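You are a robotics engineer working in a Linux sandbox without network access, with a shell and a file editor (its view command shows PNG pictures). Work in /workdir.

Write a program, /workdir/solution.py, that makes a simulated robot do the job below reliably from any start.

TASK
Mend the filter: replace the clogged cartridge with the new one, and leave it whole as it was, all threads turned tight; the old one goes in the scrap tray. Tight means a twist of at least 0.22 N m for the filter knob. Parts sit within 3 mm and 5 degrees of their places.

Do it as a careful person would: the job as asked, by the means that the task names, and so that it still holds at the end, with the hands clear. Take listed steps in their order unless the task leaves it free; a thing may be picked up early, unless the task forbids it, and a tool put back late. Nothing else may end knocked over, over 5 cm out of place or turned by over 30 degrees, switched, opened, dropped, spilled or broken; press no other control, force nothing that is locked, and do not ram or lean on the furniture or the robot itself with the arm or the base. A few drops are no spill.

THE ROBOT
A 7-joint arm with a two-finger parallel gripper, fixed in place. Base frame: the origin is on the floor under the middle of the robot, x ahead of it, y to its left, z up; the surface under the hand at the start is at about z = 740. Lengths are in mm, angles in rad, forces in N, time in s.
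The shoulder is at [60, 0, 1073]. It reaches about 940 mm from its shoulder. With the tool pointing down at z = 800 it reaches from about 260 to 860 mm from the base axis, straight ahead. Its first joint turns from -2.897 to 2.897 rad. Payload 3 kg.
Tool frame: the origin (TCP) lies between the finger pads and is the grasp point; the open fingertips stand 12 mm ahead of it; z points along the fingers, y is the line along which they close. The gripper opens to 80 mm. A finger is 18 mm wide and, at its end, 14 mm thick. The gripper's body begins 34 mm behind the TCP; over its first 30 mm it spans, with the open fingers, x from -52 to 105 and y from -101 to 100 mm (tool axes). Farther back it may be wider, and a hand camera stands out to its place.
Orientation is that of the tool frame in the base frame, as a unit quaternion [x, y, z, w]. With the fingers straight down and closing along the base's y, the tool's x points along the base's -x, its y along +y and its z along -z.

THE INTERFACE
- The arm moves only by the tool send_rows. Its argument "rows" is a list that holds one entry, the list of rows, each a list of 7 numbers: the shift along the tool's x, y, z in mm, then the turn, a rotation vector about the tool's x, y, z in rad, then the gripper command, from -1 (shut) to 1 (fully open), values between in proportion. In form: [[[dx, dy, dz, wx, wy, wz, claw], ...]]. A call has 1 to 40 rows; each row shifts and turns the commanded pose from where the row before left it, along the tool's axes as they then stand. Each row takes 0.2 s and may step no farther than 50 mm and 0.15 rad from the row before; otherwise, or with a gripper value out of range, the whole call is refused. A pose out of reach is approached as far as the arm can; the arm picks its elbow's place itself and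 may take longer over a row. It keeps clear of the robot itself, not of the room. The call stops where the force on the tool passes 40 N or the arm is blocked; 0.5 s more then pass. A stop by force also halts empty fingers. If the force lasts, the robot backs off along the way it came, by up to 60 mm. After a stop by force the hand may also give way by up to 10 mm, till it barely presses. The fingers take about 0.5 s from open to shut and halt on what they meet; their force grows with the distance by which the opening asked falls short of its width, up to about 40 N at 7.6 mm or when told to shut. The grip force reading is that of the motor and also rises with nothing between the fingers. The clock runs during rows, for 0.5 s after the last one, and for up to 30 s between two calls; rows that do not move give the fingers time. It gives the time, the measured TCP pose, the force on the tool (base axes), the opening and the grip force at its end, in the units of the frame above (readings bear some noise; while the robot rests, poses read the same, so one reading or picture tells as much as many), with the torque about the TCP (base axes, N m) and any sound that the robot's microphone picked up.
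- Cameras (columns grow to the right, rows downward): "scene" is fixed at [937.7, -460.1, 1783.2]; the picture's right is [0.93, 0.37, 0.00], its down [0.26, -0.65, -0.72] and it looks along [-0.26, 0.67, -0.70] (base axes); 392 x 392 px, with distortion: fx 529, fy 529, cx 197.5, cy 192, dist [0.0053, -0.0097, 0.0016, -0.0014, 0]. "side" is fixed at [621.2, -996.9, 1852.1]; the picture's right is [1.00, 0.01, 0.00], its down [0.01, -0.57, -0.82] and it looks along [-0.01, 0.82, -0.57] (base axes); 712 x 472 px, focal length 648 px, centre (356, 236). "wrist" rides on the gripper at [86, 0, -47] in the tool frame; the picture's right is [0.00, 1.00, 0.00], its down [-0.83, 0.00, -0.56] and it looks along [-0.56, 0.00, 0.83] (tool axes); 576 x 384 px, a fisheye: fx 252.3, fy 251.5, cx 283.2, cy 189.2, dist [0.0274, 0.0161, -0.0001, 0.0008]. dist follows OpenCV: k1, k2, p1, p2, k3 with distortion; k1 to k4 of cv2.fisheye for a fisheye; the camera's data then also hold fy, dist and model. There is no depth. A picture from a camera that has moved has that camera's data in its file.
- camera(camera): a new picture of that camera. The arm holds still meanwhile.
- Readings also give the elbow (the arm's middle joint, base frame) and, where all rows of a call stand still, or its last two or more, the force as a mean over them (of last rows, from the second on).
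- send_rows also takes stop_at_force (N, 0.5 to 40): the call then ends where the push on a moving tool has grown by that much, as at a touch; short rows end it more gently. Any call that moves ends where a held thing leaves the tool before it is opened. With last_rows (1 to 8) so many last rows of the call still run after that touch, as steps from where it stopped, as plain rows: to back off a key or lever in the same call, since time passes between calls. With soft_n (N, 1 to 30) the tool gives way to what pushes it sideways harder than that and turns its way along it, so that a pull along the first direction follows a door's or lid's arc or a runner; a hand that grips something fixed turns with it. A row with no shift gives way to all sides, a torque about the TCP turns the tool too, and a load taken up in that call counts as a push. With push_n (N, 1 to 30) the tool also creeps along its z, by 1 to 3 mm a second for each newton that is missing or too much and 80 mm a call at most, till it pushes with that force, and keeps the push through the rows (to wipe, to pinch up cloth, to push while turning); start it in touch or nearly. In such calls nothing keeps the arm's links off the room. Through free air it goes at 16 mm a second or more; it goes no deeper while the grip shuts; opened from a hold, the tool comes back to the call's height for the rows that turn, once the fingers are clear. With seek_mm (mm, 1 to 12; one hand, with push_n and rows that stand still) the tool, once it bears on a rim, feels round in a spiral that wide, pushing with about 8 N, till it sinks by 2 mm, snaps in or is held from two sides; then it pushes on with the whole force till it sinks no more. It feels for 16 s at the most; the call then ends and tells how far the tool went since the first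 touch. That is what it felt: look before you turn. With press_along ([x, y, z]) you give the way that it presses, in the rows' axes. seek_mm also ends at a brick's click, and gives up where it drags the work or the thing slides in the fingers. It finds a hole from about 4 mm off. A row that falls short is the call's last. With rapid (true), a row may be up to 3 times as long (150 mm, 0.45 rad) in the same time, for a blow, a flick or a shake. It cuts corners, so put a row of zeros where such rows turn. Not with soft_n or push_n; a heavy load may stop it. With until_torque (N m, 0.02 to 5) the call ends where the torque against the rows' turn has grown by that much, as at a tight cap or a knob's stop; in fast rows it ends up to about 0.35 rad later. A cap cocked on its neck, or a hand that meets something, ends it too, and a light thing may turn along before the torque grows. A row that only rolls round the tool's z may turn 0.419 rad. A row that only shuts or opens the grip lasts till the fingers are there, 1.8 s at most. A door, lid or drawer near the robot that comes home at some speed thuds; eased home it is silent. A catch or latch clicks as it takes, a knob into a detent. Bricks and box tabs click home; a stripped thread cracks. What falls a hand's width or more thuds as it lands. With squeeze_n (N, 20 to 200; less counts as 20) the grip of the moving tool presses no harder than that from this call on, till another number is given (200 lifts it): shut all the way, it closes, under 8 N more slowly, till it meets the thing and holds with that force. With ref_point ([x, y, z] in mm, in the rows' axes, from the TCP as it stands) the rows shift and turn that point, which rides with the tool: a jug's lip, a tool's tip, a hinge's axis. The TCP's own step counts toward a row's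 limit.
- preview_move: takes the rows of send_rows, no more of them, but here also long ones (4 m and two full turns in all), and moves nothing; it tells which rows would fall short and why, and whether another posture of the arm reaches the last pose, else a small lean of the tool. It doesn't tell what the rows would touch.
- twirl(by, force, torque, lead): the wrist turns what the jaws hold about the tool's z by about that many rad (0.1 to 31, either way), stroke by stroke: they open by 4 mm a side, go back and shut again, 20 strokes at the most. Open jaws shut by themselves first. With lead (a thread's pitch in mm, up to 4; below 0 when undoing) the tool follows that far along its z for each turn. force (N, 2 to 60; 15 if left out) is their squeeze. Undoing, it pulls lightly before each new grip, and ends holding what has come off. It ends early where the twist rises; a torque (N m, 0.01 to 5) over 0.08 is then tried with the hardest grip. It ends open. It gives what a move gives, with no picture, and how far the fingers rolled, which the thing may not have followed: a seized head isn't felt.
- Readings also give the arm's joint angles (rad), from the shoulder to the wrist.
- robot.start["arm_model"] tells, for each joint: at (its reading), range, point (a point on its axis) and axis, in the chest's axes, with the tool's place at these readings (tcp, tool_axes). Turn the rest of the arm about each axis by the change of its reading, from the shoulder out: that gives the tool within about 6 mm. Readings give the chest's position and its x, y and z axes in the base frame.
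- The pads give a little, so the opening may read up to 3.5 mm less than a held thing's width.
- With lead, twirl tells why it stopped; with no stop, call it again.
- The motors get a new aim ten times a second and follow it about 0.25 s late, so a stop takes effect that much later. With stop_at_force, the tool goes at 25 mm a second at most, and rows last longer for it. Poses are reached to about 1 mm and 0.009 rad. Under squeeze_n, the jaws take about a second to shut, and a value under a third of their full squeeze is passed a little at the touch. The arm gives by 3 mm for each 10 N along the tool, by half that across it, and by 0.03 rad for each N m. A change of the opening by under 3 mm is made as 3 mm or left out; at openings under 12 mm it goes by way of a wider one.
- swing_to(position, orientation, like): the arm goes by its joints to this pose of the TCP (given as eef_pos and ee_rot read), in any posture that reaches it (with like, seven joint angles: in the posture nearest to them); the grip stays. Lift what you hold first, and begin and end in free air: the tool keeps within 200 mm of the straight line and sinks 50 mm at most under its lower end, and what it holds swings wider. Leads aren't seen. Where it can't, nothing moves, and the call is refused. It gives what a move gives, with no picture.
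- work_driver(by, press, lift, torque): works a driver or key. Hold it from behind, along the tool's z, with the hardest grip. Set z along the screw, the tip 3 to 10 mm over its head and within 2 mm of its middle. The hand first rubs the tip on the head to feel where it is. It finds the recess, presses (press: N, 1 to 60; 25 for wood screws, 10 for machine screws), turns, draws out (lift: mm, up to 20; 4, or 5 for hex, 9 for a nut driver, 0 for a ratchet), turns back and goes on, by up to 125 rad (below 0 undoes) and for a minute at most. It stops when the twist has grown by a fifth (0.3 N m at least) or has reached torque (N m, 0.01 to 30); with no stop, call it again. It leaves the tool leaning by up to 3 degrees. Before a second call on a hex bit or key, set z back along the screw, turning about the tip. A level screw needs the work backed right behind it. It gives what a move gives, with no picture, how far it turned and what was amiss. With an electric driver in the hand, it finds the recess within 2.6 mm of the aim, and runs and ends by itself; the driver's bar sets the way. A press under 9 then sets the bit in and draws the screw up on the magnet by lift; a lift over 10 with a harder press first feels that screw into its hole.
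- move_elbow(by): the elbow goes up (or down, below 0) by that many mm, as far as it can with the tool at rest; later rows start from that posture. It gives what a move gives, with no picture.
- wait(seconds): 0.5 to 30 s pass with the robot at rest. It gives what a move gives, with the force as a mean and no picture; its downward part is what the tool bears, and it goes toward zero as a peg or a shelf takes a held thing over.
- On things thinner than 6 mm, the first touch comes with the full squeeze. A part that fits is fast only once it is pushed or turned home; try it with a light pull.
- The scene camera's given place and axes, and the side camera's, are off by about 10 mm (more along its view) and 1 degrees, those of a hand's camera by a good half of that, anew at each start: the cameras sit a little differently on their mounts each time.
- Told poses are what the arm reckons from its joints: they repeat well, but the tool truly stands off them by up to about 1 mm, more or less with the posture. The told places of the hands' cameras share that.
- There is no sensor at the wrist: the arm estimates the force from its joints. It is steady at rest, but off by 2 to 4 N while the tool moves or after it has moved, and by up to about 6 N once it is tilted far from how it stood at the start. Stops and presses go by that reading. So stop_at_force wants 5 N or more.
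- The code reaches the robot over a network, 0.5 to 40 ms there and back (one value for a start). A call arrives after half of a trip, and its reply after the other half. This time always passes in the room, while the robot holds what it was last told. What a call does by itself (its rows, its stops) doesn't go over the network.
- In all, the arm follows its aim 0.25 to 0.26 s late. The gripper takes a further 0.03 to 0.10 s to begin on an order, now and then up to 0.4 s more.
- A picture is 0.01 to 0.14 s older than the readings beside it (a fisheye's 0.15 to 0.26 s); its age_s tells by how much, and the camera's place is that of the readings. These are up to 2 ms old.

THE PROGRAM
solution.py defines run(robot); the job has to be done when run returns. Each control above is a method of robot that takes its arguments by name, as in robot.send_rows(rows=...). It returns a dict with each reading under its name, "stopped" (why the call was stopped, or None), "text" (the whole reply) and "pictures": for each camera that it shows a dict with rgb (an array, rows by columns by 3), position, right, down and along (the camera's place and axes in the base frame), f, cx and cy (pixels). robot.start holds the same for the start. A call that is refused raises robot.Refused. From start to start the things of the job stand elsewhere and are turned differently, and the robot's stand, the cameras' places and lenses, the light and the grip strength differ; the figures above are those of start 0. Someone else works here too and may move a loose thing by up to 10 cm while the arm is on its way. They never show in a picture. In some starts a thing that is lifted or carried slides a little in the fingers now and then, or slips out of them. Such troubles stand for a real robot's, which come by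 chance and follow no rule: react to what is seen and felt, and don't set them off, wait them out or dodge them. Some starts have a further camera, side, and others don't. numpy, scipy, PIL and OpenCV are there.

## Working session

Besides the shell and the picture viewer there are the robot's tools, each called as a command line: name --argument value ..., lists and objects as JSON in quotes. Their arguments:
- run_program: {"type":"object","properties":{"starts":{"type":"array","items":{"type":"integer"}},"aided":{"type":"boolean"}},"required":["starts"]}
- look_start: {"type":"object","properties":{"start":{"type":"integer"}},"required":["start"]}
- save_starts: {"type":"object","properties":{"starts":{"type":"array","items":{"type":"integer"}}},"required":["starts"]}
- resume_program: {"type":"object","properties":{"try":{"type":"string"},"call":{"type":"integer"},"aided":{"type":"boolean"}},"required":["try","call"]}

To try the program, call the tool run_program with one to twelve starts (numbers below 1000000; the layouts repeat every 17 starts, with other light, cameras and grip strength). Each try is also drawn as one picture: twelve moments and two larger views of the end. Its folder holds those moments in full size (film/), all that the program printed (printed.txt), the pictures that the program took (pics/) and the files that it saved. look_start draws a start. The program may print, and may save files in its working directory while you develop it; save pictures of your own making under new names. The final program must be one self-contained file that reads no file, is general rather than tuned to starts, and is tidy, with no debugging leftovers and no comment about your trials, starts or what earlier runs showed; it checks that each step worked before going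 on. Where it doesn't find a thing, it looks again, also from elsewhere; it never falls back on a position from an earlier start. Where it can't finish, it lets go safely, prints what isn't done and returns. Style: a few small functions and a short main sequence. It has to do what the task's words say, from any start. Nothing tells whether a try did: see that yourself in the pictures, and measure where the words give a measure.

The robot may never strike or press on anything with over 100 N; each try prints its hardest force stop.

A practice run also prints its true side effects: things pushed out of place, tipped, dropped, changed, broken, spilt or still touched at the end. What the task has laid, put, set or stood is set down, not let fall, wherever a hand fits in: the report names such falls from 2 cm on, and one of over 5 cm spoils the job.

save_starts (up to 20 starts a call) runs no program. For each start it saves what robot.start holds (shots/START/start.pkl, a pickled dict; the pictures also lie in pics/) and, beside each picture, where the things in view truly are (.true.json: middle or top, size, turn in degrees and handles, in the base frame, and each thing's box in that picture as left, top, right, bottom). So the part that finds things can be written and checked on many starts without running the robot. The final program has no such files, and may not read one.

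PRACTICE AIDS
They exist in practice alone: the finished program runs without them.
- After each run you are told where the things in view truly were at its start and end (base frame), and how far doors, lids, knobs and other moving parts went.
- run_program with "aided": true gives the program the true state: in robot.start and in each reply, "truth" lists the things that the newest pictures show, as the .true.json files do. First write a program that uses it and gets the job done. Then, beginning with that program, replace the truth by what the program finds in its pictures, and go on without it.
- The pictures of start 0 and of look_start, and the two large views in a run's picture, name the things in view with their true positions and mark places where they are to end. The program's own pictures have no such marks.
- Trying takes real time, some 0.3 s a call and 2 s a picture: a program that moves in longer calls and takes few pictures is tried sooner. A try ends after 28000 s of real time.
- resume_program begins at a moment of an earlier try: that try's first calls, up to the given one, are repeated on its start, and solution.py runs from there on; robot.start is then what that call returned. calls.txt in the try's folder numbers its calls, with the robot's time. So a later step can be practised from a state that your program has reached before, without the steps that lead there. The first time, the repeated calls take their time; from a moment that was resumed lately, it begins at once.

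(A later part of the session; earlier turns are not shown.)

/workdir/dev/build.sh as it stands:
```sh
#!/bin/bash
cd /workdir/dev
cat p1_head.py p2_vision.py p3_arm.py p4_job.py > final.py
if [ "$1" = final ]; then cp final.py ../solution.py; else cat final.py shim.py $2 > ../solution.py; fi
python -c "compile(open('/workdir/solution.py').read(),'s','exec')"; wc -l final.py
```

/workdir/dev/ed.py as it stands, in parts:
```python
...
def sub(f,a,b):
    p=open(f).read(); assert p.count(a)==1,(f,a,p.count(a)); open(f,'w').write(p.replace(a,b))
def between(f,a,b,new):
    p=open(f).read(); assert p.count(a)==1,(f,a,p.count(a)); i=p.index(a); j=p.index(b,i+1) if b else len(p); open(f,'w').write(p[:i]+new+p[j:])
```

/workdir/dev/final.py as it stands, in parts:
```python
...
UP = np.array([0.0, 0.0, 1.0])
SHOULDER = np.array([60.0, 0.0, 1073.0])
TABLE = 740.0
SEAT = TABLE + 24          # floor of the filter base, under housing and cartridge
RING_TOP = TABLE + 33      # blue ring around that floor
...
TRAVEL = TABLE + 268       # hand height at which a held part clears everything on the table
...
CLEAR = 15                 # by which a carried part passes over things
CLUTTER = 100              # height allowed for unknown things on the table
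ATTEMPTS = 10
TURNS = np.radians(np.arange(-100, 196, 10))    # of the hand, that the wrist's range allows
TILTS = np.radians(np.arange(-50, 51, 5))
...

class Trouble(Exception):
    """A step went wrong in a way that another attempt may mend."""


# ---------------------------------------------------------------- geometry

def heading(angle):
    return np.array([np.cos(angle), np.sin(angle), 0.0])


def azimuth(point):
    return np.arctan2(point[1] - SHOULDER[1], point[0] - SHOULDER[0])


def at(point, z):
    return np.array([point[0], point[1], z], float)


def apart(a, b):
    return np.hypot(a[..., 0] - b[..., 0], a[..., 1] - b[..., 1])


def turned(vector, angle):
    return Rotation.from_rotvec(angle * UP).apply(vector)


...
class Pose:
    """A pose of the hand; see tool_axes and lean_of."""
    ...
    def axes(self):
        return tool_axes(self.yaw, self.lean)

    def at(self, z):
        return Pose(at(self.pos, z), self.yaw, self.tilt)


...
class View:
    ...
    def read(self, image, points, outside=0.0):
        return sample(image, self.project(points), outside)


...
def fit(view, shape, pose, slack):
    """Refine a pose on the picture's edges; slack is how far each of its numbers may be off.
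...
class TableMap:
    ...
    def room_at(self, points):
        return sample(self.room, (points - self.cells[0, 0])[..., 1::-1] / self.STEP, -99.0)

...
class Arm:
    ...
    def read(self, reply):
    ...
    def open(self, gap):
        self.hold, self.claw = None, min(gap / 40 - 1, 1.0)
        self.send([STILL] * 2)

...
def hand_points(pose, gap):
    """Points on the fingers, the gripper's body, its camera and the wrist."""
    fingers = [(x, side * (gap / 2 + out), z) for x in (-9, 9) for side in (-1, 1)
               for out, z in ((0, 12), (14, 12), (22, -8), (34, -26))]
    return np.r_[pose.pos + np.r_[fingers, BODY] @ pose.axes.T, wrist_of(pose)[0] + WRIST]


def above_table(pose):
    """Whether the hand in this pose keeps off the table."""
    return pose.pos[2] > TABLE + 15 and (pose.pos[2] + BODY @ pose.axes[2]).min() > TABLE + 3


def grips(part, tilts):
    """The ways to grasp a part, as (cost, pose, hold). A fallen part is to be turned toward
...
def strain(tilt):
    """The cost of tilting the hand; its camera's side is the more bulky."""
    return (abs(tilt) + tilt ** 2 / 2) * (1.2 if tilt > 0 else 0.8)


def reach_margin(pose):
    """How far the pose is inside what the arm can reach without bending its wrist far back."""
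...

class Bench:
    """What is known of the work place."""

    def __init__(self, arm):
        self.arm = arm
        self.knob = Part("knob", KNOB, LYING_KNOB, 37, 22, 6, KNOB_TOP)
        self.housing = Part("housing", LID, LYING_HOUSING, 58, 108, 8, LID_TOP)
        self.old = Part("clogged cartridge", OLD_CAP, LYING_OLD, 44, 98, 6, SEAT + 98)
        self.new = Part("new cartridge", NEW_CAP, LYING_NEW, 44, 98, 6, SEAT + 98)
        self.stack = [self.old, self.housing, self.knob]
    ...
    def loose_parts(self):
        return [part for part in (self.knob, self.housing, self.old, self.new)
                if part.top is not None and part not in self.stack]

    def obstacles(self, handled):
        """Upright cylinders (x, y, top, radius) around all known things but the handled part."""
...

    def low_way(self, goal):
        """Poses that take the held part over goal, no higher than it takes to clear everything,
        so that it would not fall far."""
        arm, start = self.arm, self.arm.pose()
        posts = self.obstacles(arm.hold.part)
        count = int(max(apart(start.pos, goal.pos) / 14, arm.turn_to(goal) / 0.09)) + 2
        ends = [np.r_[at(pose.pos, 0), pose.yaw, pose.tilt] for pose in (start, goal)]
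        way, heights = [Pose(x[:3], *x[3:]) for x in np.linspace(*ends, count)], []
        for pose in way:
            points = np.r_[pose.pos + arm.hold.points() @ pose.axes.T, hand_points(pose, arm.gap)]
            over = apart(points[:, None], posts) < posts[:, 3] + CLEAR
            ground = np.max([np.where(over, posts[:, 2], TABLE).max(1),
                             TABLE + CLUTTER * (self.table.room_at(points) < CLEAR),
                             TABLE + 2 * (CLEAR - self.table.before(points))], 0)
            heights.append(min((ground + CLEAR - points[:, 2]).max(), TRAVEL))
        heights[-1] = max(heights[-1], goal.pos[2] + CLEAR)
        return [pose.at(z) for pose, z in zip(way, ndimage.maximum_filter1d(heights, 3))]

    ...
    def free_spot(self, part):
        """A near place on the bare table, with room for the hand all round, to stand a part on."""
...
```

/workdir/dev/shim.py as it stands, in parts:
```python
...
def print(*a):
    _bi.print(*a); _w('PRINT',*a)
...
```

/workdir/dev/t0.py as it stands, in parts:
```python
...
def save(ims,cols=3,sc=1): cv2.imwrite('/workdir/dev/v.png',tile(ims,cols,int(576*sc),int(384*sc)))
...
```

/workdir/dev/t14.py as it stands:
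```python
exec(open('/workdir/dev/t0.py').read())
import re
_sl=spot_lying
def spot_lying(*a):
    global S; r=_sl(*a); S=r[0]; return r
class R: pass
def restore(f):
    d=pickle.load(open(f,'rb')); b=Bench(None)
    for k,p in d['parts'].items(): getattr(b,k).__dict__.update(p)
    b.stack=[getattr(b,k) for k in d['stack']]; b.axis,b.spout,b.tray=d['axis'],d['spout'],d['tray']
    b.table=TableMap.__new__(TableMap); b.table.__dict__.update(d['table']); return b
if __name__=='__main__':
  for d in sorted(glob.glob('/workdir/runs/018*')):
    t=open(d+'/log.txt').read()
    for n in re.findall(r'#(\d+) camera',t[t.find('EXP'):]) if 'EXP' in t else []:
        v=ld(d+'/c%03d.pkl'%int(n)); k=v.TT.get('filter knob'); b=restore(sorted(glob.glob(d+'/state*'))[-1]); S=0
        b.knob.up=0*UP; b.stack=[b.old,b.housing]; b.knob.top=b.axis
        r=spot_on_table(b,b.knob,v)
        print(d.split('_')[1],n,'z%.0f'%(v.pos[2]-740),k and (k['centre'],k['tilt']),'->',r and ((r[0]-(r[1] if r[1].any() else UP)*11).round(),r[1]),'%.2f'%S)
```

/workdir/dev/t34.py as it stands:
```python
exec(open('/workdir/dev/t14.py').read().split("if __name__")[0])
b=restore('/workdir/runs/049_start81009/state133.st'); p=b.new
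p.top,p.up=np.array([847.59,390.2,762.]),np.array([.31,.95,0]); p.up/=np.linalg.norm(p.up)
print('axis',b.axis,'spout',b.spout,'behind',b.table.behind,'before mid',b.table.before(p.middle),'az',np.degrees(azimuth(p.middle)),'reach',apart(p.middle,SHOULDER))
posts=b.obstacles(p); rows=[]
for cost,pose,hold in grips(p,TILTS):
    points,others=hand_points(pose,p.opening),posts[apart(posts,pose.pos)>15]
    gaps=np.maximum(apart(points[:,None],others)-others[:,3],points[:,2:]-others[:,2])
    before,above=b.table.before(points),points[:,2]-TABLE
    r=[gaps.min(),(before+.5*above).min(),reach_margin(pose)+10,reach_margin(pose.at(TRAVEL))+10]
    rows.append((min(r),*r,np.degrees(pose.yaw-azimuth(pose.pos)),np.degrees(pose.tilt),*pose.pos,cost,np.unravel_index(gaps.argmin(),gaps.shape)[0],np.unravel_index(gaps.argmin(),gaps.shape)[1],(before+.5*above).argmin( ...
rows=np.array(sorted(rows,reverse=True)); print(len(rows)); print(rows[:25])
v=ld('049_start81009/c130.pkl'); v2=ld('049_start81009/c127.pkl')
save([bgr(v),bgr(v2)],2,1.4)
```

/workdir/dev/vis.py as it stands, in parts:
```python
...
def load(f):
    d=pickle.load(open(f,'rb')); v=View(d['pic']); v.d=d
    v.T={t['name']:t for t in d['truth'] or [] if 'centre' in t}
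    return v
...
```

View /workdir/dev/v.png

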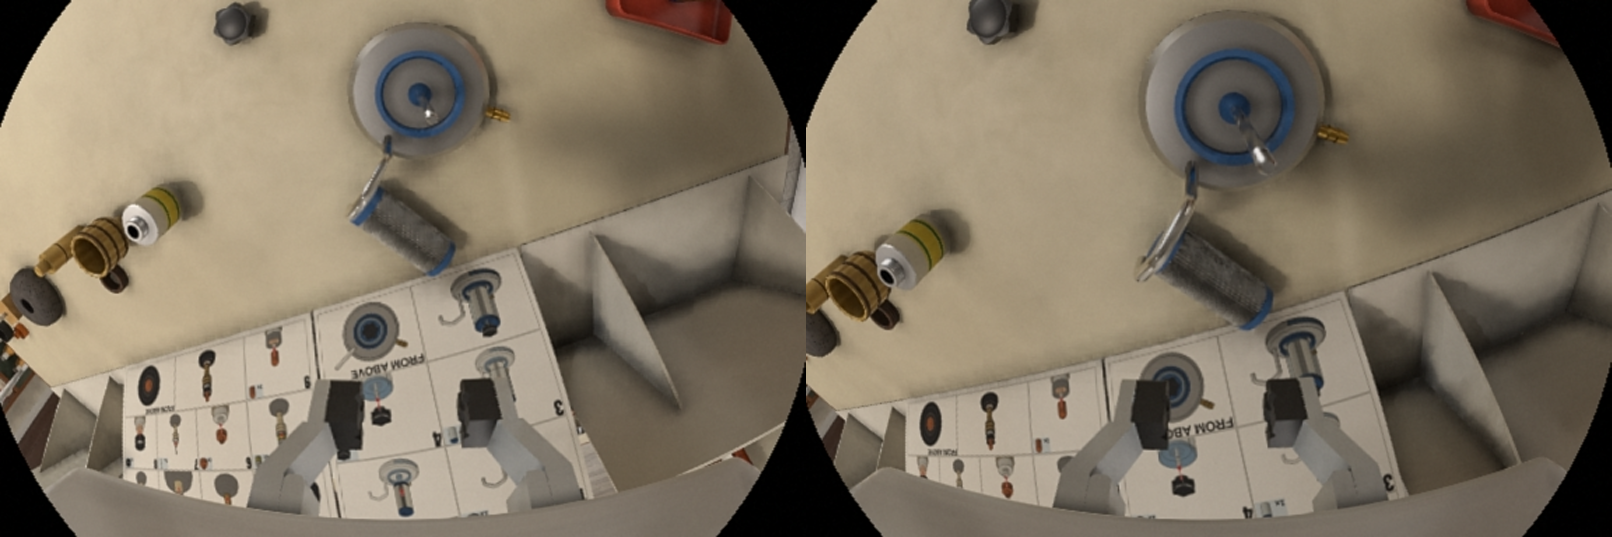

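```bash
cd /workdir/dev && cat >> t34.py <<'EOF'
for y in np.unique(rows[:,8].round(-1)):
    m=np.abs(rows[:,8]-y)<5
    print('--- y',y); print(rows[m][:7])
print(posts[:9])
EOF
python t34.py | tail -50; grep -n "TRUE" ../runs/049_start81009/log.txt | tail -2
```

```text
 [ -6.2  -6.2  81.3   4.3   2.9  37.9  10.  820.9 308.4 762.    8.4  97.    3.   16. ]
 [ -6.3  -6.3  73.6  28.8  39.9  49.9  30.  820.9 308.4 762.    7.9  14.    0.    1. ]
 [ -6.4  -6.4  73.8  33.7  48.8  49.9  35.  820.9 308.4 762.    8.2  14.    0.    1. ]
 [ -6.5  -6.5  94.   20.1  22.9  25.9  15.  820.9 308.4 762.   10.3  95.    4.    1. ]
 [ -6.6  -6.6  56.5   5.6   7.3  61.9  20.  820.9 308.4 762.    8.9  14.    0.   16. ]
 [ -6.7  -6.7  94.3   7.8   7.   25.9  10.  820.9 308.4 762.   10.1  95.    4.    1. ]
 [ -6.7  -6.7  83.   33.2  42.8  37.9  25.  820.9 308.4 762.    9.2  96.    3.    1. ]
 [ -7.   -7.   83.   40.4  54.5  37.9  30.  820.9 308.4 762.    9.5  96.    3.    1. ]
 [ -7.2  -7.2  89.8  53.2  72.1 193.9 -30.  820.9 308.4 762.   12.4  25.    3.    9. ]
 [ -7.4  -7.4  50.7  -3.7   1.3  73.9  30.  820.9 308.4 762.   11.2  14.    3.   16. ]
 [ -7.4  -7.4  93.6  40.5  52.3  25.9  25.  820.9 308.4 762.   10.9  94.    4.    1. ]
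 [ -7.4  -7.4  47.7  -4.8  -2.7  73.9  25.  820.9 308.4 762.   10.9  14.    3.   16. ]
 [ -7.5  -7.5  89.8  45.   58.2  13.9  25.  820.9 308.4 762.   12.6  71.    5.    5. ]
 [ -7.5  -7.5  87.7  45.   58.2 193.9 -25.  820.9 308.4 762.   12.2  49.    5.  116. ]
 [ -7.5  -7.5  63.7  -0.3  -2.5  49.9  10.  820.9 308.4 762.    6.7  98.    2.   16. ]
 [ -7.6  -7.6  60.2  10.2  14.8  61.9  25.  820.9 308.4 762.    9.2  14.    0.   16. ]
 [ -7.6  -7.6  83.2  46.4  65.2  37.9  35.  820.9 308.4 762.    9.9 103.    1.    1. ]]
--- y 310.0
[[ -4.5  -4.5  90.   52.2  76.7 193.9 -35.  820.9 308.4 762.   12.6 104.    0.    9. ]
 [ -5.5  -5.5  83.3  15.1  16.9  37.9  15.  820.9 308.4 762.    8.7  97.    3.    1. ]
 [ -5.5  -5.5  83.1  24.7  30.3  37.9  20.  820.9 308.4 762.    8.9  96.    3.    1. ]
 [ -5.6  -5.6  67.8   8.4   8.9  49.9  15.  820.9 308.4 762.    7.   14.    0.   16. ]
 [ -5.7  -5.7  89.9  35.   43.1  13.9  20.  820.9 308.4 762.   12.3  92.    5.    5. ]
 [ -5.7  -5.7  77.4  35.   43.1 193.9 -20.  820.9 308.4 762.   12.   26.    5.  116. ]
 [ -6.   -6.   71.9  16.2  19.9  49.9  20.  820.9 308.4 762.    7.3  14.    0.   16. ]]
--- y 340.0
[[-14.1  -2.8  57.8 -13.7 -14.1  11.9  10.  832.4 343.6 762.   11.8 110.    6.    5. ]
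 [-14.1  -4.3  25.  -13.7 -14.1 191.9 -10.  832.4 343.6 762.   11.6 106.    6.  116. ]
 [-16.4  -3.3  61.6 -15.8 -16.4  23.9  10.  832.4 343.6 762.   10.1 114.    4.    1. ]
 [-20.3  -6.4  48.6 -19.1 -20.3  35.9  10.  832.4 343.6 762.    8.4 115.    4.   16. ]
 [-25.5  -0.   31.  -23.5 -25.5  47.9  10.  832.4 343.6 762.    6.7 115.    5.   16. ]
 [-31.9  -3.6  16.4 -29.  -31.9  59.9  10.  832.4 343.6 762.    8.4 112.    7.   16. ]
 [-32.   -2.5  14.6 -28.5 -32.  191.9  -5.  832.4 343.6 762.   11.5 106.    6.  119. ]]
--- y 380.0
[[-60.8   9.7 -23.4 -57.5 -60.8 189.9  -5.  845.7 384.5 762.    7.9 190.    1.  119. ]
 [-60.8  -1.5  16.3 -57.5 -60.8   9.9   5.  845.7 384.5 762.   11.5 119.    3.  106. ]
 [-61.9  -4.   17.7 -58.4 -61.9  21.9   5.  845.7 384.5 762.    9.9 119.    5.  104. ]
 [-63.8  -6.5   6.2 -60.  -63.8  33.9   5.  845.7 384.5 762.    8.2 120.    5.   16. ]
 [-66.3  -4.1 -11.2 -62.2 -66.3  45.9   5.  845.7 384.5 762.    6.5 121.    5.   16. ]
 [-69.4   0.3 -25.3 -65.  -69.4  57.9   5.  845.7 384.5 762.    8.2 118.    7.   16. ]
 [-73.   14.7 -35.7 -68.1 -73.   69.9   5.  845.7 384.5 762.    9.9 190.    1.   16. ]]
[[704.8 301.2 773.   62. ]
 [704.8 301.2 886.   12. ]
 [751.  293.  825.    9. ]
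 [761.9 291.1 841.    9. ]
 [775.7 288.7 847.    9. ]
 [789.5 286.3 841.    9. ]
 [799.3 284.5 827.    9. ]
 [802.3 284.  815.    9. ]
 [457.7 384.2 765.    3. ]]
365:     TRUE N[829.0, 342.0, 761.0] y164.0 t90 H[555.0, 212.0, 794.0] y-45.0 t0 K[700.0, 129.0, 751.0] y-111.0 t0 O[478.0, 468.0, 793.0] y-47.0 t0 T[478.0, 460.0, 752.0] y-65.0 t0
373:     TRUE N[829.0, 342.0, 761.0] y164.0 t90 H[555.0, 212.0, 794.0] y-45.0 t0 K[700.0, 129.0, 751.0] y-111.0 t0 O[478.0, 468.0, 793.0] y-47.0 t0 T[478.0, 460.0, 752.0] y-65.0 t0
```

```bash
cd /workdir/dev && ls ../runs | sed 's/_start.*//' | sort | uniq -c | tr '\n' ' '; echo; grep -l "no room" ../runs/*/log.txt | tr '\n' ' '; echo; cat x_drop.py; cat sum.py
```

```text
      1 002       1 003       1 004       1 005       1 006       1 007       1 008       6 009       1 010       1 011       8 012      12 013      12 014       1 015       1 016      10 017      12 018       8 019      12 020       8 021       8 022      12 023       1 024       1 025       1 026       1 027      12 028      12 029       1 030       1 031       1 032       1 033       1 034       1 035       1 036       1 037       1 038       1 039       1 040       1 041       1 042       1 043       1 044       1 045       1 046      12 047       1 048      12 049 
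../runs/012_start1/log.txt ../runs/012_start9/log.txt ../runs/013_start6/log.txt ../runs/017_start25/log.txt ../runs/020_start13/log.txt ../runs/020_start3/log.txt ../runs/028_start5007/log.txt ../runs/028_start5011/log.txt ../runs/043_start70008/log.txt ../runs/049_start81009/log.txt 

# test fixture: lets go of the part at a random place of one or two carries
_move=Arm.move; _plan={}; _count={}
def _move2(s,pose,via=(),within=3.0):
    if s.hold and len(via):
        n=s.hold.part.name; k=_count[n]=_count.get(n,0)+1
        if (n,k) in _plan:
            rows=s.rows_through([*via,pose],12); m=max(1,int(len(rows)*_plan.pop((n,k)))); h=s.hold
            s.send(rows[:m]); s.hold=None; _w('INJECT drop',n,k,'at',s.pos,'bottom',(s.pos+h.points()@s.axes.T)[:,2].min()-740)
            s.claw=(h.part.width+5)/40-1; s.send((rows[m:]+[STILL]*3)[:3]); s.hold=h; s.claw=-1.0; s.send([STILL]*3)
            via=()
    return _move(s,pose,via,within)
Arm.move=_move2
_run2=run
def run(robot):
    rng=np.random.default_rng(int(abs(robot.start['pictures']['scene']['position'][0])*10)+SEED)
    for i in rng.choice(len(CASES),COUNT,replace=False): _plan[CASES[i]]=rng.uniform(0.1,1)
    _w('PLAN',_plan); _run2(robot)
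ALL=[('knob',1),('housing',1),('clogged cartridge',1),('new cartridge',1),('housing',2),('knob',2)]
SEED=1; COUNT=2; CASES=ALL
import sys,glob,re
for d in sorted(sum([glob.glob('/workdir/runs/%s*'%a) for a in sys.argv[1:]],[]),key=lambda d:(d.split('/')[-1][:3],int(d.split('start')[1].split('_')[0]))):
    L=open(d+'/log.txt').read().split('\n'); o=[]; step=''; tw=[]; prev=None
    for i,l in enumerate(L):
        if re.match('>> (take_off|scrap|put_on|tighten) ',l): step=l.split()[1] if 'tighten' in l else l.split()[1][:3]+'-'+l.split()[3][:4]
        if re.match('>> (right_knob|make_room|grasp.*Hold)',l): o.append('   '+l[:150])
        if 'left the tool' in l or ('STOP' in l and not re.search('touch|come off|twist at|it sank',l)): o.append('   '+l.strip()[:220])
        if 'seek_mm' in l: o.append('   seek %s %s'%(step,l[l.index('STOP'):][:170] if 'STOP' in l else l))
        if l.startswith('PRINT') and 'closed tight' not in l: o.append('  '+l)
        m=re.search(r'check_hold.*offset \[(.*)\] tilt (\S+)',l)
        if m: o.append('H %s:%s/%s'%(step[:9],','.join('%.1f'%float(x) for x in m.group(1).split()[::2]),m.group(2)))
        if l.startswith('INJECT'): o.append('  '+l)
        if 'Traceback' in l or 'REFUSED' in l: o.append(l)
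        if step=='tighten' and ' send ' in l:
            tz=float(re.search(r'Tz (\S+)',l).group(1))
            if re.search(r' 1\dr .*c-1',l): prev=tz
            elif prev is not None and 'c0.' in l: tw.append(round(prev-tz,2)); prev=None
    print(d.split('/')[-1],L[-2],'twists',tw)
    print('   '+' '.join(x[2:] for x in o if x[0]=='H'))
    for x in o:
        if x[0]!='H': print(x)
```

```bash
cd /workdir/dev && nproc && cat > t35.py <<'EOF'
exec(open('/workdir/dev/t14.py').read().split("if __name__")[0])
from multiprocessing import Pool
def state_at(d,label):
    L=open(d+'/log.txt').read().split('\n'); n=0
    for l in L:
        m=re.match(r'  #(\d+) ',l)
        if m: n=int(m.group(1))
        if l.startswith('>> '+label): return restore(d+'/state%03d.st'%n)
def best_room(b,p,posts):
    best=-99
    for cost,pose,hold in grips(p,TILTS):
        r=min(reach_margin(pose),reach_margin(pose.at(TRAVEL)))+10
        if r<best: continue
        points,others=hand_points(pose,p.opening),posts[apart(posts,pose.pos)>15]
        gaps=np.maximum(apart(points[:,None],others)-others[:,3],points[:,2:]-others[:,2])
        before,above=b.table.before(points),points[:,2]-TABLE
        best=max(best,min(r,gaps.min(),(before+.5*above).min()))
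        if best>2: break
    return best
def job(a):
    d,label,name=a; b=state_at(d,label); p=getattr(b,name); rng=np.random.default_rng(hash(d)%1000); out=[]
    if name=='old': b.stack=[]; A,B=b.axis,b.tray.mean(0)
    else: A,B=p.top.copy(),b.axis
    while len(out)<40:
        m=at(A+(B-A)*rng.random()+rng.normal(0,45,3),TABLE+p.width/2); u=heading(rng.uniform(0,6.283))
        line=m+np.linspace(-.5,.5,9)[:,None]*p.height*u
        if apart(line,b.axis).min()<62+p.width/2-3 or b.table.before(line).min()<p.width/2-8 or apart(line,b.tray.mean(0)).min()<85: continue
        if any(apart(line,o.top).min()<(o.width+p.width)/2 for o in b.loose_parts() if o is not p): continue
        p.top,p.up=m+u*p.height/2,u
        posts=b.obstacles(p); r0=best_room(b,p,posts)
        posts=np.r_[posts,[[*at(b.axis,RING_TOP),37]]]; posts[0,2]=SEAT+1
        out.append((r0,best_room(b,p,posts),b.table.before(m),apart(m,b.axis),apart(m,SHOULDER)))
    return np.array(out)
ds=sorted(glob.glob('/workdir/runs/047*')+glob.glob('/workdir/runs/049*'))
for label,name in (('put_on . new','new'),('put_on . housing','housing'),('scrap . clog','old')):
    dd=[d for d in ds if '>> '+label in open(d+'/log.txt').read()]
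    with Pool(4) as P: R=np.concatenate(P.map(job,[(d,label,name) for d in dd]))
    print(name,len(R),'no grip at thresholds 2,0,-3,-6,-10,-20:',[round((R[:,0]<=t).mean(),3) for t in (2,0,-3,-6,-10,-20)],'refined',[round((R[:,1]<=t).mean(),3) for t in (2,0,-3,-6,-10,-20)])
    print(R[R[:,1]<-6][:12])
EOF
time python t35.py
```

```text
2
new 960 no grip at thresholds 2,0,-3,-6,-10,-20: [np.float64(0.236), np.float64(0.198), np.float64(0.1), np.float64(0.032), np.float64(0.02), np.float64(0.008)] refined [np.float64(0.232), np.float64(0.192), np.float64(0.092), np.float64(0.031), np.float64(0.018), np.float64(0.008)]
[[ -7.4  -6.1 104.5  99.7 850.9]
 [ -6.6  -6.6 231.6  88.3 703.7]
 [ -6.   -6.  239.5  90.9 696. ]
 [-26.8 -26.8 142.8 186.6 913.1]
 [-21.1 -21.1 166.4 169.9 886.7]
 [ -8.7  -8.7 224.8  86.  784.8]
 [-13.7 -11.1  74.1 132.3 906.4]
 [-14.5  -8.9 150.8  88.3 847.3]
 [ -7.8  -7.8 194.2  84.2 813.4]
 [-15.3 -15.3 156.4 197.8 911.4]
 [-10.8 -10.8 205.1  87.2 805.5]
 [ -6.8  -6.8 217.8  97.7 799.5]]
housing 920 no grip at thresholds 2,0,-3,-6,-10,-20: [np.float64(0.015), np.float64(0.012), np.float64(0.004), np.float64(0.0), np.float64(0.0), np.float64(0.0)] refined [np.float64(0.015), np.float64(0.009), np.float64(0.003), np.float64(0.0), np.float64(0.0), np.float64(0.0)]
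[]
old 960 no grip at thresholds 2,0,-3,-6,-10,-20: [np.float64(0.017), np.float64(0.015), np.float64(0.01), np.float64(0.004), np.float64(0.002), np.float64(0.0)] refined [np.float64(0.017), np.float64(0.014), np.float64(0.008), np.float64(0.002), np.float64(0.001), np.float64(0.0)]
[[-13.2 -13.2  29.  251.8 781.4]
 [-10.6  -6.4 276.   82.9 669.9]]
real	3m58.712s
user	7m36.373s
sys	0m0.260s
```

```bash
cd /workdir/dev && cp -r . ../dev_backup_049 && cat ed.py && cat x_near.py | head -40; grep -n "choose" p*.py shim.py
```

```text
H='/workdir/dev/p1_head.py'; V='/workdir/dev/p2_vision.py'; A='/workdir/dev/p3_arm.py'; J='/workdir/dev/p4_job.py'; S='/workdir/dev/shim.py'
def sub(f,a,b):
    p=open(f).read(); assert p.count(a)==1,(f,a,p.count(a)); open(f,'w').write(p.replace(a,b))
def between(f,a,b,new):
    p=open(f).read(); assert p.count(a)==1,(f,a,p.count(a)); i=p.index(a); j=p.index(b,i+1) if b else len(p); open(f,'w').write(p[:i]+new+p[j:])

def run(robot):
    import os
    c='/workdir/dev/count.txt'; k=int(open(c).read()) if os.path.exists(c) else 0; open(c,'w').write(str(k+1))
    b=_restore(robot,STATE); arm=b.arm
    d,th=CASES[k%len(CASES)]; way=heading(azimuth(b.axis)+np.radians(th))
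    arm.move(arm.pose().at(917)); h=arm.hold
    rows=arm.rows_through([Pose(at(b.axis,917)+(d+24)*way,arm.yaw+0.3)],12)
    arm.hold=None; arm.send(rows[:-2]); arm.claw=42/40-1; arm.send(rows[-2:]+[STILL]*4)
    _w('INJECT',d,th); b.knob.top=at(arm.pos,762); b.knob.doubt()
    arm.rise(); _dump(); arm.look()
    arm.move(b.viewpoint(b.axis+40*heading(azimuth(b.axis)),TRAVEL)); arm.look()
    if FULL: persist(b,'x',take_off,b.knob); arm.rise(); arm.look()
STATE='/workdir/runs/029_start70008/state039.st'; FULL=True
CASES=[(0,180),(10,150),(20,120),(30,200),(45,180),(10,240),(20,260),(0,90)]
p3_arm.py:251:    def choose(self, part, options):
p4_job.py:196:        pose, _ = bench.choose(part, grips(part, tilts))
p4_job.py:239:    goal, = bench.choose(hold.part, zip(costs, (hold.resting(floor, yaw) for yaw in yaws)))
p4_job.py:287:    pose, _ = bench.choose(knob, grips(knob, TILTS))
p4_job.py:310:            pose, hold = bench.choose(part, grips(part, TILTS))
shim.py:70:Bench.choose=_wrap(Bench.choose); Bench.low_way=_wrap(Bench.low_way,after=lambda b,g:''); Bench.free_spot=_wrap(Bench.free_spot)
```

```bash
cd /workdir/dev && python - <<'EOF'
from ed import *
sub(H,'''class Trouble(Exception):
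    """A step went wrong in a way that another attempt may mend."""
''','''class Trouble(Exception):
    """A step went wrong in a way that another attempt may mend."""


class NoRoom(Trouble):
    """The hand does not fit where it would have to go."""
''')
sub(H,'''CLUTTER = 100 ''','''NUDGE = 50                 # by which a fallen part is pushed at a time
CLUTTER = 100 ''')
between(A,'    def choose(self, part, options):','    def low_way','''    def unease(self, pose, gap, posts):
        """How cramped the hand is in a pose; infinite where it does not fit. At a cost it may
        overhang clutter, or a board that leans away."""
        points, posts = hand_points(pose, gap), posts[apart(posts, pose.pos) > 15]
        gaps = np.maximum(apart(points[:, None], posts) - posts[:, 3], points[:, 2:] - posts[:, 2])
        before, above = self.table.before(points), points[:, 2] - TABLE
        room = min(gaps.min(), (before + 0.5 * above).min(),
                   reach_margin(pose) + 10, reach_margin(pose.at(TRAVEL)) + 10)
        if room <= 2:
            return np.inf
        cluttered = (self.table.room_at(points) < 8) & (above < CLUTTER)
        return (max(18 - room, 0) / 8 + np.clip(10 - before.min(), 0, 30) / 10
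                + cluttered.sum() / 8 + abs(pose.yaw - azimuth(pose.pos)) / 8
                + self.random.random() * self.variety)

    def choose(self, part, options):
        """Of the options (cost, pose, ...) the one that leaves the hand most at ease."""
        posts = self.obstacles(part)
        return cheapest(part, [(cost + self.unease(pose, part.opening, posts), pose, *rest)
                               for cost, pose, *rest in options])

    def pushes(self, part):
        """The ways to push a lying part along or across its axis with the shut fingertips, as
        (cost, first pose, last pose). Those toward the open table cost least."""
        goal, posts, others = self.free_spot(part), self.obstacles(None), self.obstacles(part)
        for quarter, length in enumerate([part.height, part.width] * 2):
            way = turned(part.up, quarter * np.pi / 2)
            tip, after = part.middle - (length / 2 + 26) * way, part.middle + NUDGE * way
            if min(self.table.before(after), *apart(others, after) - others[:, 3]) < part.width / 2:
                continue
            for yaw, tilt in product(azimuth(tip) + TURNS, TILTS):
                first, *later = (Pose(tip + run * way - 12 * Pose(tip, yaw, tilt).axes[:, 2], yaw, tilt)
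                                 for run in np.linspace(0, NUDGE + 14, 4))
                if above_table(first):
                    yield (apart(after, goal) / 10 + strain(tilt) + self.unease(first, 0, posts)
                           + max(self.unease(pose, 0, others) for pose in later)), first, later[-1]

''')
sub(A,'''class Bench:
''','''def cheapest(part, options):
    """What follows the least cost among the options (cost, ...)."""
    cost, *best = min(options, key=lambda option: option[0], default=[np.inf])
    if cost == np.inf:
        raise NoRoom(f"there is no room for the hand with the {part.name}")
    return best


class Bench:
''')
EOF
./build.sh dev; cat > t36.py <<'EOF'
exec(open('/workdir/dev/t35.py').read().split("def job")[0])
def resolve(b,p,m,u,way):
    for _ in range(30):
        s=np.linspace(-.5,.5,9)*p.height; line=m+s[:,None]*u
        pen=np.r_[62+p.width/2-3-apart(line,b.axis), p.width/2-8-b.table.before(line)]; i=pen.argmax()
        if pen[i]<0.5: return m,u,True
        n=at(line[i]-b.axis,0)/apart(line[i],b.axis) if i<9 else -b.table.behind; d=n*pen[i]
        m=m+0.5*(d-way*(d@way)); u=u+d*s[i%9]/(p.height**2/4)*.5; u/=np.linalg.norm(u)
    return m,u,False
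def job(a):
    d,label,name=a; b=state_at(d,label); p=getattr(b,name); rng=np.random.default_rng(int(d.split('start')[1])); out=[]
    b.arm=R(); A,B=p.top.copy(),b.axis; n=0
    while n<25:
        m=at(A+(B-A)*rng.random()+rng.normal(0,45,3),TABLE+p.width/2); u=heading(rng.uniform(0,6.283))
        line=m+np.linspace(-.5,.5,9)[:,None]*p.height*u
        if apart(line,b.axis).min()<62+p.width/2-3 or b.table.before(line).min()<p.width/2-8 or apart(line,b.tray.mean(0)).min()<85: continue
        if any(apart(line,o.top).min()<(o.width+p.width)/2 for o in b.loose_parts() if o is not p): continue
        n+=1; m0=m; u0=u
        for k in range(7):
            p.top,p.up=m+u*p.height/2,u; b.arm.pos=m
            if best_room(b,p,b.obstacles(p))>2: break
            t=time.time()
            try: first,last=cheapest(p,list(b.pushes(p)))
            except NoRoom: k=-1-k; break
            way=(last.pos-first.pos)/np.linalg.norm(last.pos-first.pos)
            for _ in range(10):
                m2,u2,ok=resolve(b,p,m+5*way,u,way)
                if not ok: break
                m,u=m2,u2
        if k: out.append((k,b.table.before(m),apart(m,b.axis),apart(m,SHOULDER),np.degrees(np.arccos(np.clip(at(m-b.axis,0)@b.spout/apart(m,b.axis),-1,1))),np.degrees(np.arccos(abs(at(m-b.axis,0)@u/apart(m,b.axis)))),time.time()-t,int(d.split('start')[1]),*m[:2],np.arctan2(u[1],u[0])))
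    return np.array(out).reshape(-1,11)
if __name__=='__main__':
  ds=sorted(glob.glob('/workdir/runs/047*')+glob.glob('/workdir/runs/049*'))
  for label,name in (('put_on . new','new'),):
    dd=[d for d in ds if '>> '+label in open(d+'/log.txt').read()]
    with Pool(2) as P: X=np.concatenate(P.map(job,[(d,label,name) for d in dd]))
    print(name,25*len(dd),len(X),dict(zip(*np.unique(X[:,0],return_counts=True))),'time',X[:,6].max())
    print(X[(X[:,0]<0)|(X[:,0]>3)]); np.save('t36.npy',X)
EOF
time timeout 570 python t36.py
```

```text
1412 final.py
new 600 131 {np.float64(-2.0): np.int64(9), np.float64(-1.0): np.int64(121), np.float64(1.0): np.int64(1)} time 5.3543174266815186
[[ -1.   28.  204.  ... 588.1 576.    2.5]
 [ -1.   67.  132.  ... 505.1 605.2   2.2]
 [ -1.  157.3 102.3 ... 828.8 216.9  -2.4]
 ...
 [ -1.  124.7  93.5 ... 868.5 230.1   1.7]
 [ -2.  148.9 123.9 ... 887.2 176.9  -0.1]
 [ -1.   66.7 150.2 ... 922.3 258.2   0.7]]
real	6m21.817s
user	11m7.585s
sys	0m3.218s
```

```bash
cd /workdir/dev && python - <<'EOF'
from ed import *
between(A,'    def pushes(self, part):','    def low_way','''    def pushes(self, part):
        """The ways to push a lying part along or across its axis with the shut fingertips, as
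        (cost, first pose, last pose). Those toward the open table cost least."""
        goal, posts, others = self.free_spot(part), self.obstacles(None), self.obstacles(part)
        for quarter, length in enumerate([part.height, 0] * 2):
            way = turned(part.up, quarter * np.pi / 2)
            tip = part.middle - ((length + part.width) / 2 + 18) * way
            after = part.middle + (NUDGE - 20) * way
            if min(self.table.before(after), *apart(others, after) - others[:, 3]) < part.width / 2:
                continue
            for yaw, tilt in product(azimuth(tip) + TURNS, TILTS[::2]):
                first = Pose(tip - 12 * Pose(tip, yaw, tilt).axes[:, 2], yaw, tilt)
                cost = apart(after, goal) / 10 + strain(tilt) + self.unease(first, 0, posts)
                if above_table(first) and cost < np.inf:
                    later = [Pose(first.pos + NUDGE * k / 4 * way, yaw, tilt) for k in (1, 2, 3, 4)]
                    yield cost + max(self.unease(p, 0, others) for p in later), first, later[-1]

''')
sub(H,'NUDGE = 50                 # by which a fallen part is pushed at a time','NUDGE = 76                 # stroke of the fingertips that pushes a fallen part out of a corner')
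EOF
./build.sh dev; cat > t37.py <<'EOF'
exec(open('/workdir/dev/t36.py').read().split("def job")[0])
np.set_printoptions(threshold=100000)
X0=np.load('t36.npy')
def job(row):
    d=glob.glob('/workdir/runs/04[79]_start%d'%row[7])[0]; b=state_at(d,'put_on . new'); p=b.new; b.arm=R()
    m,u=at(row[8:10],762),heading(row[10]); m0,u0=m,u; t=time.time()
    for k in range(7):
            p.top,p.up=m+u*p.height/2,u; b.arm.pos=m
            if best_room(b,p,b.obstacles(p))>2: break
            t=time.time()
            try: first,last=cheapest(p,list(b.pushes(p)))
            except NoRoom: k=-1-k; break
            way=(last.pos-first.pos)/np.linalg.norm(last.pos-first.pos)
            for _ in range(int((NUDGE-(30 if abs(way@u)>.7 else 8))/5)):
                m2,u2,ok=resolve(b,p,m+5*way,u,way)
                if not ok: break
                m,u=m2,u2
    return (k,b.table.before(m),apart(m,b.axis),apart(m,SHOULDER),np.degrees(np.arccos(np.clip(at(m-b.axis,0)@b.spout/apart(m,b.axis),-1,1))),np.degrees(np.arccos(abs(at(m-b.axis,0)@u/apart(m,b.axis)))),time.time()-t,row[7],*m[:2],np.arctan2(u[1],u[0]))
if __name__=='__main__':
    with Pool(2) as P: X=np.array(P.map(job,X0))
    print(len(X),dict(zip(*np.unique(X[:,0].astype(int),return_counts=True))),'time',X[:,6].max())
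    print(X[(X[:,0]<0)|(X[:,0]>3)]); np.save('t37.npy',X)
EOF
time timeout 570 python t37.py
```

```text
1413 final.pyTraceback (most recent call last):
  File "/workdir/dev/t37.py", line 1, in <module>
    exec(open('/workdir/dev/t36.py').read().split("def job")[0])
    ~~~~^^^^^^^^^^^^^^^^^^^^^^^^^^^^^^^^^^^^^^^^^^^^^^^^^^^^^^^^
  File "<string>", line 1
    exec(open('/workdir/dev/t35.py').read().split("
                                                  ^
SyntaxError: unterminated string literal (detected at line 1)

real	0m0.052s
user	0m0.031s
sys	0m0.017s
```

```bash
cd /workdir/dev && python - <<'EOF'
a=open('t35.py').read().split("def job")[0]; b=open('t36.py').read(); b=b[b.index('def resolve'):b.index('def job(a)')]
open('mc.py','w').write(a+b)
t=open('t37.py').read().split('\n',1)[1]; open('t37.py','w').write("exec(open('/workdir/dev/mc.py').read())\n"+t)
EOF
time timeout 570 python t37.py
```

```text
131 {np.int64(-2): np.int64(6), np.int64(-1): np.int64(122), np.int64(0): np.int64(1), np.int64(1): np.int64(2)} time 1.1225240230560303
[[   -1.     28.    204.    781.5    17.8    41.9     0.5 70007.    588.1   576.      2.5]
 [   -1.     67.    132.    751.3    35.5    77.6     0.6 70007.    505.1   605.2     2.2]
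 [   -2.    112.5   126.2   840.2     1.1    48.8     0.9 70011.    863.5   245.6    -2.4]
 [   -1.    277.6    91.7   642.5   104.9    81.8     0.7 70013.    664.6   217.6    -0.3]
 [   -1.    205.3   106.6   739.3    43.2    59.5     0.7 70013.    767.2   215.5    -3. ]
 [   -1.    225.4   100.3   716.3    55.4    84.7     0.7 70013.    745.    209.6    -2.8]
 [   -1.    104.8   105.1   812.1    20.1    61.6     0.7 70013.    806.7   319.2     2.2]
 [   -1.    152.2   109.7   859.4    17.     57.3     0.7 70014.    907.1   144.7     0.5]
 [   -1.    215.6   150.7   835.5    46.4    12.6     0.9 70014.    892.7    68.9    -0.8]
 [   -1.    151.1   172.1   898.5    23.4     1.6     0.9 70014.    952.9    99.6    -0.6]
 [   -1.    163.4   150.9   876.9    26.5    52.      0.7 70014.    930.7   104.6     0.3]
 [   -1.    139.4   143.1   887.7    16.     69.9     0.9 70014.    937.9   131.6     1.5]
 [   -1.    164.2   172.1   889.6    27.9    12.1     0.9 70014.    945.2    88.8     2.3]
 [   -1.    129.9   159.4   903.5    14.5    55.7     0.7 70014.    954.4   128.3    -2.6]
 [   -1.    219.6   117.    810.1    51.7    71.2     0.7 70014.    864.9    91.4    -2.3]
 [   -1.    136.5   194.8   922.2    20.5     9.6     0.9 70014.    977.2    95.6    -0.7]
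 [   -1.    128.9   122.1   880.5     7.1    83.9     0.6 70014.    926.1   158.6     1.2]
 [   -1.    117.7   140.1   897.8     5.8    76.5     0.7 70014.    944.1   156.1    -1.6]
 [   -1.    224.5   137.6   818.7    51.3    38.6     0.9 70014.    875.4    73.7     1.4]
 [   -1.    206.9   140.5   836.6    43.6     9.3     0.9 70014.    892.7    81.3    -0.8]
 [   -1.    138.1   110.1   868.      9.1    79.4     0.7 70014.    913.4   158.4     1.1]
 [   -1.    166.6   184.    895.5    29.1    66.8     0.9 70014.    952.1    78.3     0.5]
 [   -1.    190.6   165.6   866.     36.7    22.5     0.9 70014.    922.9    73.8     1.9]
 [   -1.    215.1   142.6   830.7    46.9     6.5     0.9 70014.    887.3    75.      2.3]
 [   -1.    121.2   145.7   899.6     8.6     5.7     0.7 70014.    947.4   147.8    -0.2]
 [   -1.    266.4   157.5   789.2    65.7    10.9     0.7 70014.    848.1    41.7    -1.1]
 [   -2.     87.1   166.6   837.1     3.6    38.8     0.9 70016.    870.3   210.4    -2.6]
 [   -1.    118.7    87.7   771.     21.3    84.6     0.5 70016.    790.7   246.2     1.9]
 [   -1.    127.9   115.9   785.4     1.8    44.      1.  70016.    818.1   205.1    -2.6]
 [   -2.     66.    171.4   849.     11.9    31.4     0.5 70016.    875.9   234.7    -2.6]
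 [   -1.     82.4   142.9   823.     14.6     9.      0.6 70016.    847.1   240.5    -0.1]
 [   -1.    120.5   106.6   791.7     6.9    53.9     0.7 70020.    465.5   679.9    -0.2]
 [   -1.     86.    121.4   812.6    25.5    71.2     0.8 70020.    446.5   714.8     2.9]
 [   -1.     47.8   272.3   935.1     3.1    11.9     0.6 70020.    618.6   749.9     0.3]
 [   -1.    120.2   141.6   814.      4.7    38.6     0.7 70020.    508.4   679.4    -0.2]
 [   -1.     51.8   213.8   893.      5.8     6.6     0.5 70020.    549.2   747.1     0.6]
 [   -1.    101.6   155.9   832.5     0.3     7.7     0.7 70020.    513.8   697.9     0.5]
 [   -1.     90.5   137.3   824.4    12.5    20.4     0.7 70020.    479.5   709.7    -2. ]
 [   -1.     82.1   177.3   855.5     3.2     0.8     0.7 70020.    526.3   717.2     0.7]
 [   -1.    114.7   102.2   790.8    13.9    74.      0.7 70020.    453.6   685.9     2.7]
 [   -1.     98.1   136.4   821.      8.3    50.7     0.7 70020.    485.8   702.     -0.1]
 [   -1.    215.5   143.8   747.1    44.6     3.7     0.7 70020.    526.3   583.7    -0.2]
 [   -1.    110.6   138.9   817.2     0.7    12.6     0.7 70020.    499.2   689.1    -2.8]
 [   -1.     65.    191.1   871.9     6.5    90.      0.9 70020.    530.3   734.2    -0.9]
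 [   -1.     89.1   155.5   837.7     6.3    37.      0.7 70020.    503.7   710.6     1.3]
 [   -1.    129.8   164.6   884.5    10.4    30.5     0.7 70021.    927.7   171.8     2.3]
 [   -1.    143.7   177.3   884.     17.     89.5     0.9 70021.    931.4   148.8     1.1]
 [   -1.    168.5   200.5   882.     26.3    39.9     0.9 70021.    935.1   110.7     1.8]
 [   -1.    134.9   134.4   863.      7.     36.8     0.9 70021.    901.8   189.9     0.3]
 [   -1.    241.7   111.8   765.2    58.2    46.6     0.5 70021.    814.9   125.4    -0.4]
 [   -1.    225.5   114.    783.1    49.1    44.      0.5 70021.    831.9   131.5     2.9]
 [   -1.    150.7   148.2   861.8    16.3    18.4     0.7 70021.    906.2   163.6     2.4]
 [   -1.    155.5   111.1   836.9    12.7    41.6     0.5 70021.    875.9   186.5     0.3]
 [   -1.     76.2   130.2   879.     33.2    51.6     0.7 70021.    893.    280.4    -0.5]
 [   -1.    156.6   127.5   845.8    16.1    13.3     0.7 70021.    887.9   173.2     2.9]
 [   -1.    110.2    93.3   784.1    25.9    72.3     0.5 81002.    431.5   690.5    -0.2]
 [   -1.     65.4   165.8   853.     14.6    10.9     0.7 81002.    494.3   734.2    -2.5]
 [   -1.    107.2   142.9   821.      1.2    14.5     0.7 81002.    501.4   692.2     0.9]
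 [   -1.     82.4   163.9   845.8     6.8    35.3     0.9 81002.    508.7   716.9     0.1]
 [   -1.    122.9   162.1   824.8     9.9     4.4     0.7 81002.    532.7   675.9     0.5]
 [   -1.     93.4   120.6   810.3    19.6    55.9     0.7 81002.    456.1   706.8     3.1]
 [   -1.     89.4   259.2   905.4    11.8    53.2     0.9 81002.    624.6   707.8     2.6]
 [   -1.     69.4   165.2   851.4    12.8    87.4     0.7 81002.    497.8   730.1     2.3]
 [   -1.     36.1   265.    934.7     0.9    53.8     0.5 81002.    602.    761.5     2.8]
 [   -1.     38.8   229.    908.2     6.9    27.4     0.7 81002.    557.9   759.6    -2.9]
 [   -1.    222.9   112.1   783.     49.4    68.6     0.8 81003.    831.7   132.5     0.2]
 [   -1.    147.6   248.2   924.5    24.1    18.      0.9 81003.    980.2    89.7    -0.9]
 [   -1.    170.5   228.8   896.7    29.      5.5     0.9 81003.    952.6    85.      2.4]
 [   -1.    167.7   151.6   851.4    24.7    26.3     0.7 81003.    899.4   142.7    -1.1]
 [   -1.    149.9   155.    865.6    18.1     3.9     0.7 81003.    911.5   155.9    -0.6]
 [   -1.    144.8   130.4   854.4    12.4    11.2     0.7 81003.    895.3   179.3    -0.6]
 [   -1.    142.7   136.8   859.5    12.5    15.6     0.7 81003.    901.1   176.5     2.5]
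 [   -1.    120.3   171.    893.1     9.2    34.2     0.9 81003.    936.3   172.8    -0.9]
 [   -2.    121.1   165.9   889.5     8.6    76.6     0.7 81003.    931.9   176.      1.5]
 [   -1.    118.6   140.    850.2     1.5     2.5     0.7 81004.    876.6   236.8     2.9]
 [   -1.    180.2   138.8   782.7    28.4    61.8     0.6 81005.    812.4   215.8    -2.7]
 [   -1.    102.9   150.1   842.3     3.4    17.8     0.7 81005.    852.7   284.7     0.2]
 [   -1.    211.9    88.3   730.8    45.3    79.3     0.8 81005.    753.9   229.3    -2.7]
 [   -1.    172.    120.1   780.4    23.4    57.8     0.7 81005.    803.9   235.8     0.4]
 [   -1.    135.7   137.5   815.4     8.9    53.1     0.7 81005.    833.7   257.4     0.6]
 [   -1.    183.     96.7   760.7    27.2    88.      0.5 81005.    780.6   243.4    -2.2]
 [   -1.    112.9    92.3   802.8    29.1    75.5     0.5 81005.    790.9   332.1    -1.5]
 [   -1.    215.    117.    741.4    44.3    40.      0.3 81005.    771.9   206.9    -0.2]
 [   -1.    121.6   104.8   807.2    10.2    60.1     0.7 81005.    808.4   302.3     2.1]
 [   -1.     87.7   125.9   835.     24.3    88.7     0.8 81005.    825.6   333.1    -1.3]
 [   -1.    101.8   136.1   835.2     8.8    59.3     0.6 81005.    839.7   299.2    -1.1]
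 [   -1.    194.9    91.1   747.9    34.3    80.2     0.5 81005.    768.9   238.4     0.6]
 [   -1.    239.7   112.6   714.2    57.8    77.6     0.7 81005.    746.3   197.7    -2.5]
 [   -1.    176.7   145.9   789.1    27.3    72.9     0.7 81005.    819.6   213.5    -2.5]
 [   -1.    115.    108.4   812.6    13.3    59.5     0.7 81005.    811.9   308.3     2.2]
 [   -1.    154.7   134.6   814.5    16.3    23.8     0.7 81007.    646.6  -565.     -1.7]
 [   -1.    169.3   180.7   839.6    25.2    13.5     0.9 81007.    631.7  -614.9    -1.7]
 [   -1.     98.6   154.5   851.9     4.8    74.1     0.7 81007.    702.7  -559.2     0.9]
 [   -1.    114.4   150.3   843.8     1.3    86.9     0.7 81007.    686.9  -564.8    -2.6]
 [   -1.    176.3   121.5   792.9    25.     79.      0.7 81007.    625.1  -556.1    -0.1]
 [   -1.    154.6   120.5   804.5    14.3    65.5     0.6 81007.    646.9  -550.4     3. ]
 [   -1.     86.5   120.4   820.8    28.8    81.6     0.7 81007.    715.2  -494.3     1.2]
 [   -1.    109.8   141.7   838.5     3.1    23.4     0.7 81007.    691.6  -551.4    -1.4]
 [   -1.    115.    128.1   826.1     4.6    37.4     0.7 81007.    686.5  -538.4     2.9]
 [   -1.     53.    171.5   873.1    21.7    89.      0.4 81007.    748.5  -536.9     1. ]
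 [   -1.     96.7   108.    808.3    29.4    66.5     0.5 81007.    705.   -487.1    -2.5]
 [   -1.    137.1   142.3   828.7     9.7    29.2     0.7 81007.    664.2  -567.2     1.5]
 [   -1.    116.2   123.3   821.9     5.5    74.5     0.7 81007.    685.3  -533.3    -2.8]
 [   -1.    122.7   170.4   855.9     8.4     4.9     0.7 81007.    678.5  -591.6     2.1]
 [   -1.    138.2   201.8   872.2    16.9     7.7     0.9 81007.    662.8  -630.4     1.7]
 [   -1.    170.3   263.7   912.1    31.6    54.8     0.9 81008.    972.    -15.9     1.5]
 [   -2.     94.8   135.2   864.      8.     57.      0.9 81008.    910.1   154.5    -2.2]
 [   -1.    136.8   185.8   879.3    19.5     8.8     0.8 81008.    936.7    67.7    -0.4]
 [   -1.     57.    199.8   925.3     5.4    81.2     0.7 81008.    974.1   143.4    -1.8]
 [   -1.    224.5    98.7   756.1    57.4    64.      0.6 81008.    813.     68.2    -0.1]
 [   -1.    121.3   143.    824.1     6.5    45.7     0.7 81009.    841.8   260.5     2.1]
 [   -1.    103.5   126.3   826.3     8.2    63.4     0.7 81009.    831.    297.3     1.1]
 [   -1.     90.1   138.4   840.1    11.2    65.7     0.7 81009.    843.1   304.1    -1.1]
 [   -1.    103.8   126.1   826.1     8.2    87.8     0.7 81009.    830.8   297.2     1.5]
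 [   -1.     72.    133.7   844.4    27.4    57.7     0.4 81009.    832.3   341.3    -0.7]
 [   -1.    171.1    94.1   765.1    23.4    68.5     0.4 81009.    783.3   249.4     0.6]
 [   -1.    103.8   178.1   853.3     6.4    44.8     0.9 81009.    875.6   250.8     2.1]
 [   -1.     75.5   127.5   838.7    29.6    45.9     0.7 81009.    824.9   343.9    -2. ]
 [   -1.     55.5   142.1   853.7    37.2    80.9     0.7 81009.    831.1   366.3     1.9]
 [   -1.    134.     87.2   788.6     5.3    72.3     0.8 81009.    791.7   294.1    -1.3]
 [   -2.     73.6   195.8   880.9     1.1    22.1     0.9 81009.    898.2   270.9    -2.9]
 [   -1.     64.7   231.4   905.7     2.7    74.2     0.9 81009.    930.5   250.2     1.6]
 [   -1.    145.4   212.5   864.5    27.2    38.9     1.  81010.    912.6   143.     -1.3]
 [   -1.    173.9    87.8   777.9    29.6    76.4     0.5 81010.    808.5   211.8     0.7]
 [   -1.    110.1   134.3   845.1     3.4    26.8     0.7 81010.    870.6   238.8    -0.7]
 [   -1.    124.7    93.5   840.6    10.5    82.4     0.6 81011.    868.5   230.1     1.7]
 [   -1.    148.9   123.9   845.9    15.     22.1     0.5 81011.    887.2   176.9    -0.1]
 [   -1.     66.7   150.2   900.1    21.1    27.6     0.4 81011.    922.3   258.2     0.7]]
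real	1m23.193s
user	2m35.237s
sys	0m1.934s
```

```bash
cd /workdir/dev && cat > t38.py <<'EOF'
exec(open('/workdir/dev/mc.py').read())
X0=np.load('t36.npy'); row=X0[3]; print(row[:6],row[6:])
d=glob.glob('/workdir/runs/04[79]_start%d'%row[7])[0]; b=state_at(d,'put_on . new'); p=b.new; b.arm=R()
m,u=at(row[8:10],762),heading(row[10]); p.top,p.up=m+u*p.height/2,u; b.arm.pos=m
L=list(b.pushes(p)); print(len(L),[round(l[0],1) for l in L][:30])
posts=b.obstacles(None); print(posts[-9:])
tip=p.middle-(71+18)*u; first=Pose(tip+12*UP,azimuth(tip)+1.57,0.); print(b.unease(first,0,posts),above_table(first))
EOF
python t38.py
```

```text
[ -1.  277.6  91.7 642.5 104.9  81.8] [    2.6 70013.    664.6   217.6    -0.3]
89 [np.float64(inf), np.float64(inf), np.float64(inf), np.float64(inf), np.float64(inf), np.float64(inf), np.float64(inf), np.float64(inf), np.float64(inf), np.float64(inf), np.float64(inf), np.float64(inf), np.float64(inf), np.float64(inf), np.float64(inf), np.float64(inf), np.float64(inf), np.float64(inf), np.float64(inf), np.float64(inf), np.float64(inf), np.float64(inf), np.float64(inf), np.float64(inf), np.float64(inf), np.float64(inf), np.float64(inf), np.float64(inf), np.float64(inf), np.float64(inf)]
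[[615.4 153.6 848.3  29. ]
 [615.4 153.6 794.3  29. ]
 [615.4 153.6 740.3  29. ]
 [555.  552.4 838.   22. ]
 [555.  552.4 789.   22. ]
 [555.  552.4 740.   22. ]
 [711.5 203.5 784.   22. ]
 [664.6 217.6 784.   22. ]
 [617.6 231.8 784.   22. ]]
inf True
```

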